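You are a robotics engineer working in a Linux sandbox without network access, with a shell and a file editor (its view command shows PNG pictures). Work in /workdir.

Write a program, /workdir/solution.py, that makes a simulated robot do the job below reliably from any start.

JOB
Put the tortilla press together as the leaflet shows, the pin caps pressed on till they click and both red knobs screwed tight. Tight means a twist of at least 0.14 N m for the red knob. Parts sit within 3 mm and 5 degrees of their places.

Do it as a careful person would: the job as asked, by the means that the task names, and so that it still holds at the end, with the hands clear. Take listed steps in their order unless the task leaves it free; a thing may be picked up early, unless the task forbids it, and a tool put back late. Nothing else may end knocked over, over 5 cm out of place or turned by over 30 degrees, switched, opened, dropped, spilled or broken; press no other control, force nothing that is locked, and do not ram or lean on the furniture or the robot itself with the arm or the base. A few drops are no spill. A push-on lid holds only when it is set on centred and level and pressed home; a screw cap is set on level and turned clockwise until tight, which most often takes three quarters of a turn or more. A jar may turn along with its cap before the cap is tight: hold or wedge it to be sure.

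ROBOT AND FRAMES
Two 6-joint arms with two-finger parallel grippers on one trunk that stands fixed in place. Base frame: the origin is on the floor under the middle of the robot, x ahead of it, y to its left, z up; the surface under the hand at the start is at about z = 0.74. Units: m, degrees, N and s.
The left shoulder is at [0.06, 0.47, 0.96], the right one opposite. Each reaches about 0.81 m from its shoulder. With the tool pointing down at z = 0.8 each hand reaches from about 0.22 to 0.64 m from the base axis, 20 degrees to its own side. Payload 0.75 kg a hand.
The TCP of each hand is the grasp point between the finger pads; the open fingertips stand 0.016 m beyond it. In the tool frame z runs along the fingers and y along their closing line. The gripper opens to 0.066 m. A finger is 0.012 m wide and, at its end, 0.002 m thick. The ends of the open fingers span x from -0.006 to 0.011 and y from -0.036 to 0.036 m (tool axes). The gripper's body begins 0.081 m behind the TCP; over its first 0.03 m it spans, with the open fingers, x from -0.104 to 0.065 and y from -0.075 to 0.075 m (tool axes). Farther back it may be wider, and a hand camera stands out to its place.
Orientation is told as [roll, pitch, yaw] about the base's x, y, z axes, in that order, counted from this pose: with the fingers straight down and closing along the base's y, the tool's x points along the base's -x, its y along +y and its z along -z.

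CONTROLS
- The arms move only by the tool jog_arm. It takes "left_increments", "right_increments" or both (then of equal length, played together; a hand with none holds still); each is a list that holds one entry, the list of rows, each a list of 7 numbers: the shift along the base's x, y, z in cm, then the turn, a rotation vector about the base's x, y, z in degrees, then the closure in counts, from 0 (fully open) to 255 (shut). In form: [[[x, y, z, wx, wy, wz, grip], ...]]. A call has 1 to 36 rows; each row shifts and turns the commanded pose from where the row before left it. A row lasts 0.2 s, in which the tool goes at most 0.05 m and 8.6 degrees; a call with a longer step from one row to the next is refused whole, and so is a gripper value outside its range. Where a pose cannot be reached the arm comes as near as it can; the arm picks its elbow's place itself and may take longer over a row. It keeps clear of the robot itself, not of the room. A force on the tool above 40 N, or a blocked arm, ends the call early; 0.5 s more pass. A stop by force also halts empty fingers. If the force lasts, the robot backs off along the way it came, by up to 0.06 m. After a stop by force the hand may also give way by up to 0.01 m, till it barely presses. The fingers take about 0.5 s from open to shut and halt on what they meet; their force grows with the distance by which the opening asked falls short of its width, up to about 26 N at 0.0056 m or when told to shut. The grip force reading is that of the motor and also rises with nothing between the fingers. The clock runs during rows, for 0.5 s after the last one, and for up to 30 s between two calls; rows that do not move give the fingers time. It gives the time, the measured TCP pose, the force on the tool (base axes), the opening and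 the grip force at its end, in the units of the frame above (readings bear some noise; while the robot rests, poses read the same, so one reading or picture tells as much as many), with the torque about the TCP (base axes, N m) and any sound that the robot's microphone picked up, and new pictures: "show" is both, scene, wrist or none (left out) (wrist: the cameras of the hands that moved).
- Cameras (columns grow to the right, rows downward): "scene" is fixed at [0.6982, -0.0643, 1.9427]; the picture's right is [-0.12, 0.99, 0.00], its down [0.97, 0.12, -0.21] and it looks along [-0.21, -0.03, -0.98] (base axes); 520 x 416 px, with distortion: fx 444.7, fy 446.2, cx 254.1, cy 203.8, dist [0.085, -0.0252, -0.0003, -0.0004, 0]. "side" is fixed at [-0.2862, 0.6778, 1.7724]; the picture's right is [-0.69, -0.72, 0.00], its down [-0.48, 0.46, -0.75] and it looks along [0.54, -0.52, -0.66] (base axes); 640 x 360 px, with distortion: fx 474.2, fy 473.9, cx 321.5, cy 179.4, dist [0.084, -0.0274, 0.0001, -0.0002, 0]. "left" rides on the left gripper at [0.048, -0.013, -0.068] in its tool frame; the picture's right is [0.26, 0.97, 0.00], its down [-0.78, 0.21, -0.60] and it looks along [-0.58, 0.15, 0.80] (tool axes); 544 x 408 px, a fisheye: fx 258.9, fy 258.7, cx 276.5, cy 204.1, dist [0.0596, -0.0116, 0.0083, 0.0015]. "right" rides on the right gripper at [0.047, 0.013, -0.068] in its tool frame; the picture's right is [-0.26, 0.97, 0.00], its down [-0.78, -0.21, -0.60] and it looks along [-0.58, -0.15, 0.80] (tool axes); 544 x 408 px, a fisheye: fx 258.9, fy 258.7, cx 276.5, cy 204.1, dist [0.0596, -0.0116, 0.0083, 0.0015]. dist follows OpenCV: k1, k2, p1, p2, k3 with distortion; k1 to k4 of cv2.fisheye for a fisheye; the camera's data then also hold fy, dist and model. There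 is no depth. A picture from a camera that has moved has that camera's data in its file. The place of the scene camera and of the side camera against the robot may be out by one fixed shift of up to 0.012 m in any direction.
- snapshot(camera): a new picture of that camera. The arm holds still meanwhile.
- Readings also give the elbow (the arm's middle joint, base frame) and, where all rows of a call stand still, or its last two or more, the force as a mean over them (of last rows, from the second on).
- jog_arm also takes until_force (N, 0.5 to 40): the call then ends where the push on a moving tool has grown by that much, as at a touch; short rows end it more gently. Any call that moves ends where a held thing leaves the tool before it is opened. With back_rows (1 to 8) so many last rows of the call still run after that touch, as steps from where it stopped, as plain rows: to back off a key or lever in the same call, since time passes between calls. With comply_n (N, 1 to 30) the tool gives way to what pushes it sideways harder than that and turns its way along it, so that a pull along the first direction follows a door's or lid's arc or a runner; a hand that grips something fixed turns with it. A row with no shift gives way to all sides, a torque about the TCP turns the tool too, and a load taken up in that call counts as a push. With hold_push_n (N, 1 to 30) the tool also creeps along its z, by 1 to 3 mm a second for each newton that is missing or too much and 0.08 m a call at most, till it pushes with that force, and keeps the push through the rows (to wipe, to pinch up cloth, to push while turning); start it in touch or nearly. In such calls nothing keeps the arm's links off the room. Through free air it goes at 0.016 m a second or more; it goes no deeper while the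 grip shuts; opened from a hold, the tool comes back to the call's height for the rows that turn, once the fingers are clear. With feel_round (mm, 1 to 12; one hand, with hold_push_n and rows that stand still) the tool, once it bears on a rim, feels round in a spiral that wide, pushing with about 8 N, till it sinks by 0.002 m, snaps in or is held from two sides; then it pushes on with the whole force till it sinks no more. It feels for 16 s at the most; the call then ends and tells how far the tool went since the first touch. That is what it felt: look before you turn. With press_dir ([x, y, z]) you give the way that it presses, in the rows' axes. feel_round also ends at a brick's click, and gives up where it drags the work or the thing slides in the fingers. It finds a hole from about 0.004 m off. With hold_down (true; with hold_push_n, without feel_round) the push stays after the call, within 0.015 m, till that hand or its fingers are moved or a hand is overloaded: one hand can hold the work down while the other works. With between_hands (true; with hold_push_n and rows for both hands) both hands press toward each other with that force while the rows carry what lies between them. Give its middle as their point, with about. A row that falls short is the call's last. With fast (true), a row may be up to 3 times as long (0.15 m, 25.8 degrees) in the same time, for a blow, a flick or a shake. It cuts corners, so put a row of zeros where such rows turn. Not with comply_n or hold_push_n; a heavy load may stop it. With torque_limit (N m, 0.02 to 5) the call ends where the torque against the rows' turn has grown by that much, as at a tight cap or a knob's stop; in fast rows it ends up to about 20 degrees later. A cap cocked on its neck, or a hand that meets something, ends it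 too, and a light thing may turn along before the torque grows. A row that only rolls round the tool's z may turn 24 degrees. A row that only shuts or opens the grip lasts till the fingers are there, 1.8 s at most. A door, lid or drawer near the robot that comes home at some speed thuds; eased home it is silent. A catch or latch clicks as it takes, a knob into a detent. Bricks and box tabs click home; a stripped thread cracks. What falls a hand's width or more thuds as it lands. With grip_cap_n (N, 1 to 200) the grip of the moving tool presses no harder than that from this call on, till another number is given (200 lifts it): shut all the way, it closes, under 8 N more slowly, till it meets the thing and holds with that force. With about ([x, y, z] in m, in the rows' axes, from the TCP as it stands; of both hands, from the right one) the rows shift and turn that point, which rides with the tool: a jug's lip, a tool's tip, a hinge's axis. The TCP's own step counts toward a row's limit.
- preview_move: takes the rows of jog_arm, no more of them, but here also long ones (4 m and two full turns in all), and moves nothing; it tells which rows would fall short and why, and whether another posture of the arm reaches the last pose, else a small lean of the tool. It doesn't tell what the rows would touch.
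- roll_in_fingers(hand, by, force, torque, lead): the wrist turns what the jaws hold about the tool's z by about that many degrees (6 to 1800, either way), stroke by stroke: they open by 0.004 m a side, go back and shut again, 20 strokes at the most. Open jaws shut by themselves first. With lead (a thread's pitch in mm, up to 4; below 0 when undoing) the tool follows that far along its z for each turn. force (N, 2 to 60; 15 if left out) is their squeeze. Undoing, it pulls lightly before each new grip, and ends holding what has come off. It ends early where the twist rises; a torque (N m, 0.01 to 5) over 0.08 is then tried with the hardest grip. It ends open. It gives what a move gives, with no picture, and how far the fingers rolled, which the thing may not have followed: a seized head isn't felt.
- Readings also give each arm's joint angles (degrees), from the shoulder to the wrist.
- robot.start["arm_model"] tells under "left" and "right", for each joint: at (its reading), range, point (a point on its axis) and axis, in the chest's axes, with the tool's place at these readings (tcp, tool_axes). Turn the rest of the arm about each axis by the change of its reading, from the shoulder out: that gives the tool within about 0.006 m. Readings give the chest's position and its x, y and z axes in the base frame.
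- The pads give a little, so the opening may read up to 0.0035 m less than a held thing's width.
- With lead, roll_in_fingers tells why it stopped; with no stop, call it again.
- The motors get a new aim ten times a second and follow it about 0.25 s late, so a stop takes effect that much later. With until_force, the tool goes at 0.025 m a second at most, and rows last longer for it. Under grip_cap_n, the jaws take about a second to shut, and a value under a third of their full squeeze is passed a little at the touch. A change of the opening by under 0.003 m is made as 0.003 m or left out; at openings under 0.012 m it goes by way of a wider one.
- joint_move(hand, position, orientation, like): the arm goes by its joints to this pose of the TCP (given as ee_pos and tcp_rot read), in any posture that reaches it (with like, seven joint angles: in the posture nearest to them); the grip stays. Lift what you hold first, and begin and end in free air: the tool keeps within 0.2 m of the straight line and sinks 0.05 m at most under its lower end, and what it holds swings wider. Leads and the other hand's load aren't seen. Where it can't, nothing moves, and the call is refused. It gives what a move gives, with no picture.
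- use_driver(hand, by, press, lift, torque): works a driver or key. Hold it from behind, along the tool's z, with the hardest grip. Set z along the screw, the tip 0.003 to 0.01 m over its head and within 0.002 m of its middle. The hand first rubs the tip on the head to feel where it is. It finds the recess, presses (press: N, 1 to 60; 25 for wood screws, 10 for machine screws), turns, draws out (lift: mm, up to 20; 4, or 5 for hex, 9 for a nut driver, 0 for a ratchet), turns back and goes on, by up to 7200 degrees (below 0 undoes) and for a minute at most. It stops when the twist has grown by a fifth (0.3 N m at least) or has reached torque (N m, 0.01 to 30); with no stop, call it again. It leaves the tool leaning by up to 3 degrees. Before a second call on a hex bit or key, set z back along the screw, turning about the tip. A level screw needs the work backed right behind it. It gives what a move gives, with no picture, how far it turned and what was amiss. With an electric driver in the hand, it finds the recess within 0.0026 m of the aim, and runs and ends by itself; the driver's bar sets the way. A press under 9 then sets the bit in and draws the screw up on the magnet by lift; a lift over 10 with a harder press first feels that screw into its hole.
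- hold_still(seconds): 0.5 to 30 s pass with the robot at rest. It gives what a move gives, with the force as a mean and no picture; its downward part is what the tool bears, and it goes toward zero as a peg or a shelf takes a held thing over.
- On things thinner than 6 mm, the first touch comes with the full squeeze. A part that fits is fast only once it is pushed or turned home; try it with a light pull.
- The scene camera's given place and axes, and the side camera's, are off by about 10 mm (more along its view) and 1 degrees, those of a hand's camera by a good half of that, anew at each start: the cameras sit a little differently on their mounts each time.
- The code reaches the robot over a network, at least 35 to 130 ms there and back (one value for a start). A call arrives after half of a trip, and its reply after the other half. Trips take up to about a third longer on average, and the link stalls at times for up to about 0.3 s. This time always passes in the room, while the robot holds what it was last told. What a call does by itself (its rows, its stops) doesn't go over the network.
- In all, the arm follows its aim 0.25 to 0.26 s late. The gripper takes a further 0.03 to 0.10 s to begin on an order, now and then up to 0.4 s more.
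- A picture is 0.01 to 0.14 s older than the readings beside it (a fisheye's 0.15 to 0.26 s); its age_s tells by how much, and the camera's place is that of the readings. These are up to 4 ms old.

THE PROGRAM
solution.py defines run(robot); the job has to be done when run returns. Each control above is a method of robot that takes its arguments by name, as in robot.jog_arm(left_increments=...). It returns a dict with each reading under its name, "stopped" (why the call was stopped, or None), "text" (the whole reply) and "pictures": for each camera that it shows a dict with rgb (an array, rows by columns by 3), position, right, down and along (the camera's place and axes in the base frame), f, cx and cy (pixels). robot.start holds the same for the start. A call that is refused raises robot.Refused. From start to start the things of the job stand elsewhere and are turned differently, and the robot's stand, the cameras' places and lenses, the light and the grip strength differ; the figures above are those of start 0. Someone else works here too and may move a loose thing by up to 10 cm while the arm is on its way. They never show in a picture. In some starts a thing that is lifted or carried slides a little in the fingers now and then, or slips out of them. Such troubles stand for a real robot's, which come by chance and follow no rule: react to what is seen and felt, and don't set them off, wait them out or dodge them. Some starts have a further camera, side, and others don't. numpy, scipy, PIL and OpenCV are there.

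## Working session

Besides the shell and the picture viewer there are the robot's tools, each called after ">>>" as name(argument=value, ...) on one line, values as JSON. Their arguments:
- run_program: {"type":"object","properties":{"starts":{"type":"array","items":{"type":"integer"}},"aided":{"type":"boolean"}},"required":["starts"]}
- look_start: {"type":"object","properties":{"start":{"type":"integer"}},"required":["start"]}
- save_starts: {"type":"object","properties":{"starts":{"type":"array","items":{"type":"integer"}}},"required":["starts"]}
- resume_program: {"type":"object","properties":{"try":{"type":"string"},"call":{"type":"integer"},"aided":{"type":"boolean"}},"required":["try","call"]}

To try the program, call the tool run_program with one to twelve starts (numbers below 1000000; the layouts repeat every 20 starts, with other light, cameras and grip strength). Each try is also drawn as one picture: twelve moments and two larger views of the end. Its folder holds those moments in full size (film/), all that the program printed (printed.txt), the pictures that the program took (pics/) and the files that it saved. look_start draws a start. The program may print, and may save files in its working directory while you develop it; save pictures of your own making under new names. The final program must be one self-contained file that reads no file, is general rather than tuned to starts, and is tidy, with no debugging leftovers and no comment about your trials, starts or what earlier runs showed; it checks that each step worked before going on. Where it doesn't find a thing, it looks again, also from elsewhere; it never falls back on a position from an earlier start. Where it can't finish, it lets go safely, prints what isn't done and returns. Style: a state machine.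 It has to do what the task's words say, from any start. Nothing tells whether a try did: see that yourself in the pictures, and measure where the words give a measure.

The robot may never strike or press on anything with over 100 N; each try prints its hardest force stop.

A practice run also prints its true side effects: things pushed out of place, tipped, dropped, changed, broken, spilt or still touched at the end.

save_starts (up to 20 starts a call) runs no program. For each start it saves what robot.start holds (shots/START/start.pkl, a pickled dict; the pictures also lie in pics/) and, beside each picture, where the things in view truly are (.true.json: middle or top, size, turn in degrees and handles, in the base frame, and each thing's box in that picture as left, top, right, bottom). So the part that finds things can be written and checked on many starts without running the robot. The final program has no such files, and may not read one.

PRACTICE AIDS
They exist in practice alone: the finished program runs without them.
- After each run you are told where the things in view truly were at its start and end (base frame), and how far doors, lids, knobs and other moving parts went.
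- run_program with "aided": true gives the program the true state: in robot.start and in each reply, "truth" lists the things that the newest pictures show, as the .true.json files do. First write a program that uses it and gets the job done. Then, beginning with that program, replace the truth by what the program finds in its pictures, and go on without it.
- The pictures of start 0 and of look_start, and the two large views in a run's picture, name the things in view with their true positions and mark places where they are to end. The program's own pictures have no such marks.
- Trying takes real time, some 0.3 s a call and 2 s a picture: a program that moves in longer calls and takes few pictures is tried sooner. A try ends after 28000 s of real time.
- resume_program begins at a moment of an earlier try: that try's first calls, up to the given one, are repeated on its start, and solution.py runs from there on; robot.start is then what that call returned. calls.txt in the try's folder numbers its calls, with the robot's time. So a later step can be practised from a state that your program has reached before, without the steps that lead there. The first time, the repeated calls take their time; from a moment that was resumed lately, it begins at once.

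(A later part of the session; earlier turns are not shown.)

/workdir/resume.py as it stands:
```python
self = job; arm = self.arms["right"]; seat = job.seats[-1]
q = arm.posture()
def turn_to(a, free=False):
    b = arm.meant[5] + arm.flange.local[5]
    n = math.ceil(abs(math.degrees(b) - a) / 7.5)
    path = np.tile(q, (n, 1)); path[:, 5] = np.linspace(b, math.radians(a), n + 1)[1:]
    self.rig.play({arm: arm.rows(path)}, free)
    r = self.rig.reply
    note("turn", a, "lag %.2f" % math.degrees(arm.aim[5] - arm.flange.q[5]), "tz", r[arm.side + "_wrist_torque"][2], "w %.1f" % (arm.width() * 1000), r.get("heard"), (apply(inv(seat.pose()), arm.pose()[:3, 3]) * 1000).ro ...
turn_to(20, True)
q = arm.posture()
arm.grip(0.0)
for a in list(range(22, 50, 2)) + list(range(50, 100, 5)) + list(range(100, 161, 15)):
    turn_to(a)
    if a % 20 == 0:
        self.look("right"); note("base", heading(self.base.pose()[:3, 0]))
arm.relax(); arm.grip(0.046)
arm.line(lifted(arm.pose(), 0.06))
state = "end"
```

```bash
cd /workdir && cat src/g_plan.py
```

```text
# ---------------------------------------------------------------- planning

NEVER = 1000.0
LOOSE = ("plate", "lever", "tall", "short", "pin", "knob", "cap")


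class Grasp:
    """A way to hold a part: the tool's pose in the part's frame. Only some are fit for mounting the part."""

    def __init__(self, point, closing, lean, width, cost, mounts=True):
        z = turn(closing, lean) @ -Z
        R = np.c_[np.cross(closing, z), closing, z]
        self.point, self.width, self.cost, self.mounts = np.array(point) / 1000, width / 1000, cost, mounts
        self.tool = frame(self.point - R @ CONTACT, R)


def both_ways(*values):
    return sorted({*values, *(-v for v in values)})


def upright_grasps(*heights):
    return [Grasp((0, 0, height), closing, lean, width, cost + 1.5 * k + (lean / 30) ** 2, abs(lean) < 50)
            for closing, width, cost in ((X, 30, 0), (Y, 20, 3)) for k, height in enumerate(heights)
            for lean in both_ways(0, 15, 25, 35, 45, 55)]


def bar_grasps(point):
    return [Grasp(point, Y * s, lean, 30, (lean / 22) ** 2) for s in (1, -1) for lean in both_ways(0, 10, 20, 30, 40)]


def axial_grasps(point, toward):
    """For parts that are pushed home along their x axis: the hand leans that way."""
    return [Grasp(point, Y * s, -toward * lean * s, 22, ((lean - 32) / 12) ** 2 if lean > 22 else 1, lean > 22)
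            for s in (1, -1) for lean in (-45, -20, 0, 15, 26, 32, 39, 48)]


GRASPS = {
    "tall": upright_grasps(62, 88), "short": upright_grasps(57),
    "plate": bar_grasps((9, 0, 28)), "lever": bar_grasps((1, 0, 14)),
    "pin": axial_grasps((-2, 0, 0), 1), "cap": axial_grasps((3, 0, 0), -1),
    "knob": [Grasp((-2 * (lean == 0), 0, 22), Y, lean, 34, (lean / 30) ** 2, lean == 0) for lean in both_ways(0, 18, 35, 50)],
}
DRAG_GRASPS = {
    "base": [Grasp((x, 0, 26), Y * s, lean, 40, (lean / 15) ** 2) for x in (118, -118) for s in (1, -1) for lean in (0, 0, 15, -15)],
    "plate": [grasp for x in (-45, 9, 65) for grasp in bar_grasps((x, 0, 32))],
    "lever": [grasp for x in (-110, -60, 0, 60, 100) for grasp in bar_grasps((x, 0, 15))],
}
DRAG_FORCES = {"base": 6.0, "plate": 1.5, "lever": 0.5}
ALIKE = {kind: np.array([frame(R=turn(axis, 360 * k / count)) for k in range(count)]) for kind, axis, count in (
    ("tall", Z, 2), ("short", Z, 2), ("plate", Z, 1), ("lever", Z, 1), ("pin", X, 24), ("cap", X, 8), ("knob", Z, 18))}


def backed(T, distance):
    """Tool poses drawn back, half along the fingers and half upward."""
    T = np.array(T)
    T[..., :3, 3] += unit(Z - T[..., :3, 2]) * distance
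    return T


def lifted(T, height):
    T = np.array(T)
    T[..., 2, 3] += height
    return T


def strain(chain, q):
    """How awkward postures are."""
    margin = chain.margin(q)
    return np.where(margin < 0, NEVER, (np.maximum(20 - margin, 0) / 10) ** 2)


def crowding(gap, least=0.001):
    return np.where(gap < least, NEVER, np.maximum(0.012 - gap, 0) * 200)


class Station:
    """Where a part is taken or put: `ways` holds, for each variant, the part's poses from its rest to free air.
    `costs` tells for each side, grasp and variant how well it suits."""

    def __init__(self, world, kind, ways, extra=0.0, cost=0.0, sides=SIDES):
        self.world, self.kind, self.ways, self.cost, self.checked = world, kind, ways, cost, False
        tools = ways[None] @ np.array([g.tool for g in GRASPS[kind]])[:, None, None]
        tools = np.concatenate([backed(tools[:, :, :1], 0.05), tools], 2)
        level = np.abs(tools[:, :, 1, 2, 1]) < 0.2
        self.costs, self.q = np.full((2,) + level.shape, NEVER), np.zeros((2,) + tools.shape[:3] + (6,))
        for k, side in enumerate(SIDES):
            if side in sides:
                chain = world.chains[side]
                self.q[k, level] = chain.solve(tools[level])
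                smooth = np.abs(np.diff(self.q[k], axis=2)).max((2, 3)) < 1.0
                cost = strain(chain, self.q[k]).max(2) + extra + 10 * np.abs(tools[:, :, 1, 2, 1])
                self.costs[k] = np.where(level & smooth, cost, NEVER)

    @classmethod
    def resting(cls, world, kind, T, skews=(0,), **options):
        """A free-standing part. With skews, it may also be taken a little askew, and turns as the fingers shut."""
        middle = apply(T, SHAPES[kind].bound[:3])
        poses = np.vstack([turned(T, Z, skew, middle) @ ALIKE[kind] for skew in skews])
        extra = np.repeat(np.abs(skews) * 0.3, len(ALIKE[kind]))
        return cls(world, kind, np.stack([poses, lifted(poses, 0.03)], 1), extra, **options)

    def check(self, ignore):
        """Add what the surroundings cost."""
        for k, side in enumerate(SIDES):
            obstacles = Obstacles(self.world, side, ignore, other_arm=False)
            for g, grasp in enumerate(GRASPS[self.kind]):
                live = self.costs[k, g] < NEVER
                if live.any():
                    q = self.q[k, g, live]
                    gap = obstacles.of_arm(q.reshape(-1, 6), grasp.width + 0.016).reshape(len(q), -1)
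                    self.costs[k, g, live] += crowding(gap.min(1))
        self.checked = True

    def mounting(self):
        """What it costs each side and grasp to mount the part here."""
        return self.costs.min(2) + [g.cost if g.mounts else NEVER for g in GRASPS[self.kind]]


class Carry:
    """One trip of a part in a hand: how it is taken, and to which poses it is brought."""

    def __init__(self, part, side, grasp, taken, way, mounts, cost):
        self.part, self.side, self.grasp, self.taken = part, side, grasp, taken
        self.way, self.mounts, self.cost = way, mounts, cost


class Drag:
    """A part's slide over the table through some poses, with the loose parts that are in the way."""

    def __init__(self, part, side, grasp, poses, blockers, cost):
        self.part, self.side, self.grasp, self.poses, self.blockers, self.cost = part, side, grasp, poses, blockers, cost


class Planner:
    """Plans how parts get to their seats, by way of free places on the table where one grasp won't do.
    `reserved` is room to be kept free; `whim` is how freely it strays from the best grasp."""

    def __init__(self, world):
        self.world, self.rng = world, world.rng
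        self.reserved, self.whim = [], 0.2

    def free_places(self, part, nearby=False, count=140):
        world, rest = self.world, RESTS[part.kind][0]
        xy = self.rng.uniform((0.22, -0.56), (0.66, 0.56), (900, 2))
        xy[::3] = self.rng.uniform((0.22, -0.2), (0.5, 0.2), (300, 2))
        yaws = self.rng.uniform(0, 360, len(xy))
        if nearby:
            xy = part.pose()[:2, 3] + self.rng.normal(size=xy.shape) * 0.11
            yaws = heading(part.pose()[:3, 0]) + self.rng.normal(size=len(xy)) * 40
        poses = np.array([flat(x, y, yaw) @ rest for (x, y), yaw in zip(xy, yaws)])
        points = carried(poses, part.shape.points[::max(1, len(part.shape.points) // 60)])
        gap = Obstacles(world, "left", [part], other_arm=False).of_points(points, table=False)
        room = Obstacles(world, "left", world.parts, False, self.reserved).of_points(points, table=False)
        good = np.flatnonzero((gap > 0.022) & (room > 0.008) & (points[..., 1].max(1) < 0.58))[:count]
        return [Station.resting(world, part.kind, poses[i], cost=6 + (0.05 - gap[i]) * 200 + (0.05 - room[i]) * 80
                                + self.rng.uniform(0, 0.5)) for i in good]

    def carry(self, part, seat, ignore=(), aside=False):
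        """The next trip toward the seat, or None. With `aside` the part is only to be put out of the way."""
        kind, ignore = part.kind, [part, *ignore]
        grasps, skews = GRASPS[kind], (0, 12, -12, 22, -22) if kind in ("tall", "short") else (0,)
        origin = Station.resting(self.world, kind, part.pose(), skews)
        origin.check(ignore)
        holding, mounting = np.array([g.cost for g in grasps]), seat.mounting() + self.rng.uniform(0, self.whim, len(grasps))
        direct = origin.costs.min(2) + mounting + NEVER * aside
        places = self.free_places(part) if direct.min() > 9 and origin.costs.min() < NEVER else []
        chain, cost = [], direct.min()
        choice = np.unravel_index(np.argmin(direct), direct.shape)
        while places:
            trip = self.by_way_of(places, origin.costs.min(2), holding, mounting, aside)
            unchecked = [p for p in trip[1] if not p.checked]
            if trip[0] >= cost:
                break
            if not unchecked:
                cost, chain, choice = trip
                break
            for place in unchecked:
                place.check(ignore)
        note("carry", kind, "cost %.1f" % cost, "direct %.1f" % direct.min(), choice, [p.ways[0, 0, :2, 3] for p in chain])  #D
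        if cost >= NEVER:
            return None
        goal = chain[0] if chain else seat
        return Carry(part, SIDES[choice[0]], grasps[choice[1]], inv(part.pose()) @ origin.ways[np.argmin(origin.costs[choice]), 0],
                     goal.ways[np.argmin(goal.costs[choice])], not chain, cost)

    def hold(self, part, sides):
        """The best way to take hold of a part that is in its seat: (side, grasp, turn of the part)."""
        grasps, station = GRASPS[part.kind], Station.resting(self.world, part.kind, part.pose(), sides=sides)
        station.check([part])
        costs = station.mounting() + self.rng.uniform(0, self.whim, len(grasps))
        choice = np.unravel_index(np.argmin(costs), costs.shape)
        if costs[choice] >= NEVER:
            raise Trouble(f"no hand can get at the {part.kind}")
        return SIDES[choice[0]], grasps[choice[1]], inv(part.pose()) @ station.ways[np.argmin(station.costs[choice]), 0]

    def way_down(self, arm):
        """The poses by which a hand can put what it holds on a free place."""
        choice = SIDES.index(arm.side), GRASPS[arm.held.kind].index(arm.grasp)
        places = sorted(self.free_places(arm.held), key=lambda p: p.cost + p.costs[choice].min())
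        for place in places[:25]:
            place.check([arm.held])
        place = min(places[:25], key=lambda p: p.cost + p.costs[choice].min(), default=None)
        if place is None or place.costs[choice].min() >= NEVER:
            raise Trouble(f"there is no place to put the {arm.held.kind} down")
        return place.ways[np.argmin(place.costs[choice])]

    def haul(self, part, seat):
        """A drag to a free place from which the part can be taken to the seat, or None."""
        places = self.free_places(part, nearby=True) + self.free_places(part)
        goals = [(p.ways[0, 0], p.cost + (p.costs.min(2) + seat.mounting()).min() + 20 * norm((p.ways[0, 0] - part.pose())[:3, 3]))
                 for p in places]
        goals = [goal for goal in sorted(goals, key=lambda goal: goal[1])[:25] if goal[1] < NEVER]
        return self.drag(part, goals, 1200) if goals else None

    @staticmethod
    def by_way_of(places, taking, holding, mounting, aside):
        """The cheapest way over one or two of the places: (cost, places, first side and grasp)."""
        at = np.array([p.costs.min(2).ravel() for p in places])
        fees, hold = np.array([p.cost for p in places]), np.tile(holding, 2) * 0.5
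        last = fees + np.minimum((at + mounting.ravel()).min(1), 60 if aside else NEVER)
        onward = at + hold + last[:, None]
        second = fees + (at + onward.min(0)).min(1)
        first = at + hold + np.minimum(last, second)[:, None] + taking.ravel()
        p, g = np.unravel_index(np.argmin(first), first.shape)
        chain = [places[p]]
        if second[p] < last[p]:
            chain.append(places[np.argmin(onward[:, np.argmin(at[p] + onward.min(0))])])
        return first[p, g], chain, np.unravel_index(g, taking.shape)

    def loose_parts(self):
        return [p for p in self.world.parts if p.known and p.kind in LOOSE and p.parent is None]

    def gap(self, part, poses, shape):
        """How near a shape comes to a part in any of these poses."""
        return Obstacles(self.world, "left", (), False, only=part).of_points(carried(poses, shape.points), table=False).min()

    def drag(self, part, goals, tries=600):
        """The best way found to slide a part to one of the (pose, cost) goals, or None."""
        grasps = DRAG_GRASPS[part.kind]
        world, start, u = self.world, part.pose(), np.linspace(0, 1, 13)
        others, options = [p for p in self.loose_parts() if p is not part], []
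        for _ in range(tries):
            (goal, fee), grasp = goals[self.rng.integers(len(goals))], grasps[self.rng.integers(len(grasps))]
            a, b = apply(start, grasp.point), apply(goal, grasp.point)
            bulge = self.rng.normal(size=3) * (0.2, 0.2, 0) * norm(b - a)
            held = a + u[:, None] * (b - a) + (4 * u * (1 - u))[:, None] * bulge
            swing = wrap(heading(goal[:3, 0]) - heading(start[:3, 0])) * (u + self.rng.uniform(-0.8, 0.8) * u * (1 - u))
            poses = np.tile(np.eye(4), (len(u), 1, 1))
            poses[:, :3, :3] = spin(2, np.radians(swing)) @ start[:3, :3]
            poses[:, :3, 3] = held - poses[:, :3, :3] @ grasp.point
            fee += grasp.cost + 12 * twisting(poses, grasp.point, part.shape.bound[3]) + abs(swing[-1]) / 45
            for side in SIDES:
                q = world.chains[side].solve(np.vstack([backed(poses[:1] @ grasp.tool, 0.05), poses @ grasp.tool]))
                cost = fee + strain(world.chains[side], q).max()
                if cost < NEVER and np.abs(np.diff(q, axis=0)).max() < 1:
                    options.append((cost, side, grasp, poses, q))
        best = None
        for cost, side, grasp, poses, q in sorted(options, key=lambda o: o[0])[:120]:
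            if best and cost > best.cost:
                break
            rim = carried(poses, part.shape.P[part.shape.rank < 220 / len(part.shape.P)])

            def gaps(obstacles):
                return np.minimum(obstacles.of_points(rim, table=False), obstacles.of_arm(q[1:], grasp.width + 0.01, table=False))

            fixed = gaps(Obstacles(world, side, [part, *others], other_arm=False))
            if fixed.min() > min(0.012, fixed[0] - 0.001):
                near = [(p, gaps(Obstacles(world, side, other_arm=False, only=p))) for p in others]
                blockers = [p for p, gap in near if gap.min() < min(0.016, max(gap[0] - 0.001, 0.005))]
                cost += 100 * max(0.04 - fixed[3:].min(), 0) + sum(9 if p.shape.bound[3] > 0.1 else 3 for p in blockers)
                if not best or cost < best.cost:
                    best = Drag(part, side, grasp, poses, blockers, cost)
        return best

    def viewpoint(self, arm, targets, toward=None, distance=0.17, extra=()):
        """A pose from which the hand's camera sees these points, if possible from the direction `toward`:
        (cost, pose)."""
        world, count, targets = self.world, 500, np.atleast_2d(targets)
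        tools = np.array([frame(R=tool_axes(*angles)) for angles in self.rng.uniform((-180, -20, -25), (180, 60, 25), (count, 3))])
        sight = tools[:, :3, :3] @ unit(np.array([-0.3, 0.08 * arm.sign, 1]))
        far = distance * self.rng.uniform(0.85, 1.2, count) * np.where(np.arange(count) % 3, 1, 1.7)
        eyes = targets.mean(0) - sight * far[:, None]
        tools[:, :3, 3] = eyes - tools[:, :3, :3] @ world.cameras[arm.side].local[:3, 3]
        q = arm.chain.solve(tools)
        cost = 0.5 * strain(arm.chain, q) + 4 * far / distance + 0.4 * np.abs(q - arm.posture()).max(1)
        if toward is not None:
            cost += 8 * (1 + sight @ unit(toward))
        order = [k for k in np.argsort(cost)[:80] if cost[k] < 100]
        if not order:
            return NEVER, None
        obstacles = Obstacles(world, arm.side, extra=extra)
        gaps = obstacles.of_arm(q[order], arm.opening, arm.load())
        for k, gap in zip(order, gaps):
            view = frame(-eyes[k])
            rays = targets - eyes[k]
            hits = cast_all([(s, view @ T) for s, T in obstacles.solids], unit(rays))[0]
            cost[k] += NEVER * (gap < 0.022) + 10 * np.mean(hits < norm(rays, axis=1) - 0.012)
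        k = min(order, key=lambda k: cost[k])
        return cost[k], tools[k]


def twisting(poses, point, radius):
    """The hardest twist on the fingers while a flat thing slides along these poses, as a share of its worst."""
    shift = np.diff(poses[:, :2, 3], axis=0)
    swing = np.diff(np.unwrap(np.arctan2(poses[:, 1, 0], poses[:, 0, 0]))) * radius
    arm = (poses[:-1, :3, :3] @ point)[:, :2] / radius
    moment = swing - (arm[:, 0] * shift[:, 1] - arm[:, 1] * shift[:, 0])
    return np.max(np.abs(moment) / (np.hypot(norm(shift, axis=1), swing) + 1e-6))
```

```bash
cd /workdir && cat src/h_skills.py src/dev_log.py
```

```text
# ---------------------------------------------------------------- looking, taking and putting

SURVEY = ((0.34, 0.16, 0.95, -45, 10), (0.48, 0.21, 0.95, -90, 20), (0.33, 0.13, 0.97, 20, 0),
          (0.45, 0.30, 0.98, 0, 22), (0.30, 0.38, 0.95, -15, -12), (0.42, 0.36, 0.96, -55, 5))


def about(point, origin, sigma):
    """Covariance at a frame's origin of shifts, and of turns about another point."""
    A = np.block([[np.eye(3), cross_matrix(point - origin)], [np.zeros((3, 3)), np.eye(3)]]) * sigma
    return A @ A.T


def swung(T, a, b, centre):
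    """T turned about `centre` the shortest way that takes the direction a to b."""
    axis = np.cross(a, b)
    return turned(T, unit(axis), math.degrees(math.atan2(norm(axis), a @ b)), centre)


class Skills:
    """What the hands can do with loose parts."""

    def __init__(self, robot):
        self.rig = Rig(robot)
        self.world, self.arms = self.rig.world, self.rig.arms
        self.planner, self.base = Planner(self.world), self.world.of_kind("base")[0]

    def other(self, arm):
        return self.arms[SIDES[arm.side == "left"]]

    def park(self):
        for arm in self.arms.values():
            arm.park()

    def look(self, *cameras):
        """Take pictures and follow all parts in them. Returns the parts that were seen."""
        seen, world = set(), self.world
        self.pictures = self.rig.shoot(*cameras)
        for picture in self.pictures:
            before = dev_before(world)  #D
            fits = world.observe(picture, sorted(world.parts[1:], key=lambda p: p.parent in world.hands.values()))
            seen |= {part for part, edges in fits.items() if edges.taken}
            dev_overlay(world, picture, fits, before)  #D
        return seen

    def sweep(self, jitter=0.0):
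        """Pictures of the whole table from both hands."""
        pictures = []
        for place in SURVEY:
            x, y, z, yaw, lean = place + self.world.rng.uniform(-1, 1, 5) * (0.02, 0.01, 0, 25, 4) * jitter
            goals = {arm: frame((x, y * arm.sign, z), tool_axes(yaw * arm.sign, lean)) for arm in self.arms.values()}
            self.rig.play({arm: arm.rows(arm.between(arm.posture(), arm.solve(T))) for arm, T in goals.items()})
            pictures += self.rig.shoot(*SIDES)
        return pictures

    def watch(self, targets, toward=None, arms=None, distance=0.17, extra=()):
        """Bring a free hand's camera to where it sees these points. Returns the arm, or None."""
        options = [(*self.planner.viewpoint(arm, targets, toward, distance, extra), arm) for arm in arms or self.arms.values()]
        cost, T, arm = min(options, key=lambda option: option[0])
        note("watch", arm.side, "%.1f" % cost)  #D
        if cost >= NEVER or arm.route(arm.solve(T), arm.opening) is None:
            return None
        arm.travel(T)
        return arm

    def sight(self, arm, part):
        """Look at a part with this hand's camera, to be sure where it is."""
        for _ in range(2):
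            if part in self.look(arm.side):
                return
            if part.doubt >= 2:
                break
        part.doubt = max(part.doubt, 2)
        raise Trouble(f"the {part.kind} isn't where it was")

    def reach_for(self, arm, part, grasp, taken=np.eye(4), spare=0.018):
        """Bring the open fingers round a part, and shut them."""
        direction = part.pose()[:3, 0]

        def target():
            if part.pose()[:3, 0] @ direction < 0:
                raise Trouble(f"the {part.kind} lies the other way round")
            return part.pose() @ taken @ grasp.tool

        arm.travel(backed(target(), 0.055), grasp.width + spare)
        self.sight(arm, part)
        arm.line(backed(target(), 0.022))
        self.sight(arm, part)
        arm.settle(backed(target(), 0.022), 0.002)
        arm.line(target(), 0.008)
        arm.settle(target(), 0.0012, tries=2)
        arm.grip(0.0)
        note("gripped", part.kind, "%.1f" % (arm.width() * 1000), "force", self.rig.reply[arm.side + "_gripper_force"])  #D
        if not -0.0055 < arm.width() - grasp.width < 0.003:
            self.let_go(arm, grasp.width + spare)
            self.world.loosen(part, TABLE_PLAY)
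            raise Trouble(f"the {part.kind} wasn't gripped squarely")

    def grab(self, arm, part, grasp, taken):
        """Take hold of a part; from now on it is followed in the hand's frame."""
        askew = min(angle(taken, alike) for alike in ALIKE[part.kind]) > 5
        self.reach_for(arm, part, grasp, taken, 0.028 if askew else 0.018)
        local = inv(arm.pose()) @ part.pose() @ taken
        local = swung(local, local[:3, :3] @ grasp.tool[:3, 1], Y, apply(local, grasp.point))
        local = shifted(local, -Y * apply(local, grasp.point)[1])
        self.world.put(part, arm.node, local, self.in_fingers(part, local, (3 if askew else 1.2, 0.6, 1.0), (0.8, 1.5, 1.2)),
                       self.in_fingers(part, local, (3, 0.2, 3), (1, 6, 1)))
        arm.held, arm.grasp = part, grasp

    def pick_up(self, arm, part, grasp, taken):
        self.grab(arm, part, grasp, taken)
        arm.unsettle(part.shape.bound[3] * 4)
        arm.line(lifted(arm.pose(), 0.03))
        self.check_hold(arm)

    @staticmethod
    def in_fingers(part, local, mm, degrees):
        cover = about(CONTACT, local[:3, 3], sigmas(mm, degrees))
        if part.kind in ("knob", "pin"):
            axis = np.r_[0, 0, 0, local[:3, 2 if part.kind == "knob" else 0]]
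            keep = np.eye(6) - np.outer(axis, axis)
            cover = keep @ cover @ keep
        return cover

    def check_hold(self, arm):
        if arm.width() < arm.grasp.width - 0.008:
            raise Trouble(f"the {arm.held.kind} slipped out of the {arm.side} hand")

    def bring(self, arm, T):
        """Carry the held part to the pose T. It may slide in the fingers on the way."""
        arm.travel(T @ inv(arm.held.local))
        self.check_hold(arm)
        self.world.loosen(arm.held, self.in_fingers(arm.held, arm.held.local, (0.6, 0.1, 0.6), (0.2, 1.2, 0.2)))

    def align(self, arm, goal, cameras, tolerance=0.001, point=np.zeros(3), needed=(), tries=4):
        """Look and correct until a point of the held part is where the pose goal() puts it."""
        part, missing = arm.held, {arm.held, *needed}
        for attempt in range(tries):
            missing -= self.look(*cameras)
            if any(p.doubt >= 2 for p in missing):
                break
            T, spot = goal() @ inv(part.local), apply(part.local, point)
            error = arm.error(T, spot)
            note("align", part.kind, attempt, "%.1f" % (error * 1000), twist_to(arm.pose(), T) * np.r_[[1000] * 3, [57.3] * 3], [p.kind for p in missing])  #D
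            if error > tolerance:
                arm.line(T)
                arm.settle(T, tolerance, spot)
            if error < 3 * tolerance and not missing:
                return
        if missing:
            raise Trouble("can't make out the " + " and the ".join(p.kind for p in missing))

    def let_go(self, arm, opening, force=np.zeros(3)):
        arm.relax(force)
        arm.grip(min(opening, FULL_OPENING))
        arm.line(backed(arm.pose(), 0.05))

    def release(self, arm, parent, local, sigma, play=TABLE_PLAY, force=np.zeros(3)):
        """Open the hand, leaving the held part at this pose in the parent's frame."""
        part = arm.held
        arm.unsettle(part.shape.bound[3] * 4)
        self.world.put(part, parent, local, sigma, play)
        arm.held = None
        self.let_go(arm, arm.grasp.width + 0.016, force)
        return part

    def put_down(self, arm, way):
        self.bring(arm, way[-1])
        self.align(arm, lambda: lifted(way[0], 0.012), [arm.side], 0.003, tries=2)
        arm.line(lifted(way[0], -0.001) @ inv(arm.held.local), 0.005, free=False)
        T = arm.held.pose()
        part = self.release(arm, None, shifted(way[0], (T - way[0])[:3, 3] * (1, 1, 0)), sigmas((2, 2, 0.2), (0.1, 0.1, 3)))
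        self.sight(arm, part)

    def slide(self, drag):
        """Drag a heavy or distant part over the table."""
        arm, part, grasp, poses, force = self.arms[drag.side], drag.part, drag.grasp, drag.poses, DRAG_FORCES[drag.part.kind]
        self.reach_for(arm, part, grasp, spare=0.010)
        hold = inv(part.pose()) @ arm.pose()
        offset = twist_to(poses[0], part.pose()) * (1, 1, 0, 0, 0, 1)
        stops = [arm.solve(nudged(T, offset * u) @ hold) for T, u in zip(poses, np.linspace(1, 0, len(poses)))]
        count = math.ceil(max(np.sum(norm(np.diff(poses[:, :3, 3], axis=0), axis=1)) / 0.008, angle(poses[0], poses[-1]) / 2.5)) + 4
        path = np.array([np.interp(eased(count), np.linspace(0, 1, len(stops)), q) for q in np.transpose(stops)]).T
        pulls = unit(np.gradient(arm.chain.pose(path)[:, :3, 3], axis=0)) * force * ramp(np.arange(count), -1, 3)[:, None]
        try:
            self.rig.play({arm: [row for q, pull in zip(path, pulls) for row in arm.rows([q], pull)]}, free=False)
        finally:
            T = arm.pose() @ inv(hold)
            self.world.put(part, None, flat(T[0, 3], T[1, 3], heading(T[:3, 0])),
                           about(T[:3, :3] @ grasp.point, 0, sigmas((5, 5, 0.2), (0.05, 0.05, 8))))
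        self.let_go(arm, grasp.width + 0.010)
        self.sight(arm, part)




# ---- development only
import pickle, time, os, io, zlib, traceback, json
np.set_printoptions(precision=3, suppress=True, linewidth=220)
DEV = {"t": 0.0, "n": 0, "pic": 0, "notes": None}
def note(*a):
    if DEV["notes"] is None:
        DEV["notes"] = open("notes.txt", "a")
    print("[%d %.0f]" % (DEV["n"], DEV["t"]), *a, file=DEV["notes"], flush=True)
class Logged:
    def __init__(s, robot):
        s._r = robot; s.start = robot.start; s.Refused = robot.Refused; s.f = open("log.pkl", "wb"); s._put("start", {}, robot.start)
    def _put(s, name, k, d):
        e = {a: b for a, b in d.items() if a != "pictures"}
        DEV["t"] = d.get("time", DEV["t"])
        job = DEV.get("job")
        extra = {a.side: (a.aim, a.meant) for a in job.arms.values()} if job else None
        pickle.dump((name, k, e, extra, DEV["n"]), s.f); s.f.flush()
        if d.get("stopped"): note("STOPPED", d["stopped"])
        odd = [l for l in d.get("text", "").split("\n") if not l.startswith(("time:", "left", "right", "chest", "hardest", "stops so far"))]
        if odd and name != "snapshot" and name != "start": note("TEXT", odd)
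    def __getattr__(s, name):
        def f(**k):
            d = getattr(s._r, name)(**k); DEV["n"] += 1; s._put(name, k, d); return d
        return f
def _named():
    G = globals(); m = {}
    for k, v in G.items():
        if isinstance(v, (type, Shape)) and getattr(v, "__module__", None) == G.get("__name__"): m["g:" + k] = v
    for k, v in SHAPES.items(): m["s:" + k] = v
    return m
def dev_dumps(o):
    ids = {id(v): k for k, v in _named().items()}; b = io.BytesIO()
    class P(pickle.Pickler):
        def persistent_id(s, x):
            if isinstance(x, Logged): return "robot"
            if isinstance(x, Picture): return "none"
            return ids.get(id(x))
    P(b).dump(o); return b.getvalue()
def dev_loads(data, robot=None):
    m = _named(); m["robot"] = robot; m["none"] = None
    class U(pickle.Unpickler):
        def persistent_load(s, k): return m[k]
    return U(io.BytesIO(data)).load()
def dev_checkpoint(job, state):
    os.makedirs("ck", exist_ok=True); note("== STATE", state)
    open("ck/%04d.pkl" % DEV["n"], "wb").write(dev_dumps((job, state, DEV["t"], DEV["n"], DEV["pic"])))
def dev_trouble():
    note("TROUBLE", traceback.format_exc().strip().split("\n")[-1], [f.name for f in traceback.extract_tb(__import__("sys").exc_info()[2])])
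def dev_before(world):
    return dev_dumps(world)
def dev_draw(pic, fits, sc=1.5):
    im = cv2.resize((255 * (pic.raw[:, :, ::-1] / 255.) ** 0.7).astype(np.uint8), None, fx=sc, fy=sc, interpolation=cv2.INTER_CUBIC)
    for p, e in fits.items():
        uv = pic.project(apply(e.pose, e.points))
        for u, g, s in zip(uv, e.good, e.strong):
            c = ((0, 255, 0) if s else (255, 255, 0)) if g > 0.3 else ((0, 0, 255) if s else (255, 0, 255))
            cv2.circle(im, (int((u[0] + .5) * sc), int((u[1] + .5) * sc)), 1 if sc > 1.2 else 0, c, -1)
        c = uv.mean(0); cv2.putText(im, "%s %.2f s%.1f" % (p.kind, e.quality, e.surprise), (int(c[0] * sc) - 30, max(12, int(uv[:, 1].min() * sc) - 4)), 0, 0.4, (255, 255, 255) if e.taken else (0, 0, 255), 1)
    return im
def dev_overlay(world, pic, fits, before):
    os.makedirs("ov", exist_ok=True); DEV["pic"] += 1
    name = "ov/%04d_%s" % (DEV["n"], pic.camera)
    meta = dict(f=pic.focal[0], fy=pic.focal[1], cx=pic.centre[0], cy=pic.centre[1], dist=pic.dist, model="fisheye" if pic.fisheye else "x", rgb=cv2.imencode(".png", pic.raw, [cv2.IMWRITE_PNG_COMPRESSION, 1])[1])
    pickle.dump((zlib.compress(before, 1), pic.camera, meta), open(name + ".pkl", "wb"))
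    note("look", pic.camera, " ".join("%s%s:%.2f/%.0f/%.1f" % ("" if e.taken else "!", p.kind, e.quality, e.support, e.surprise) for p, e in fits.items() if e.support >= 10 and (pic.camera != "scene" or not e.taken)))
def dev_run(robot):
    robot = Logged(robot); state = "survey"
    if robot.start["time"] > 0:
        cands = [dev_loads(open("/workdir/runs/%s/ck/%04d.pkl" % (l.split()[0], int(l.split()[1])), "rb").read(), robot) for l in open("/workdir/resume.txt") if l.strip()]
        job, state, t, DEV["n"], DEV["pic"] = min(cands, key=lambda c: abs(c[2] - robot.start["time"]))
        note("resumed", t, robot.start["time"])
        old = job.world.state; job.world.set_state(job.world.read_state(robot.start))
        note("drift", [np.degrees(old[s][0] - job.world.state[s][0]) for s in SIDES])
    else:
        job = Job(robot)
    DEV["job"] = job
    try:
        if robot.start["time"] > 0 and os.path.exists("/workdir/resume.py"):
            env = dict(globals(), job=job, state=state, robot_time=robot.start["time"]); exec(open("/workdir/resume.py").read(), env); state = env["state"]
        job.run(state)
    except Exception:
        note(traceback.format_exc()); print(traceback.format_exc()[-700:])
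    note("final", [(p.kind, p.pose()[:3, 3].round(4).tolist()) for p in job.world.parts if p.known])
def dev_pose(seat, part):
    R = seat.host.pose()[:3, :3]
    t = twist_to(seat.goal(part, 0.0), part.pose()).reshape(2, 3) @ R * [[1000], [57.3]]
    return "at %s rot %s lead %s" % (t[0].round(1), t[1].round(1), (seat.offset(part, seat.lead) * 1000).round(1))
```

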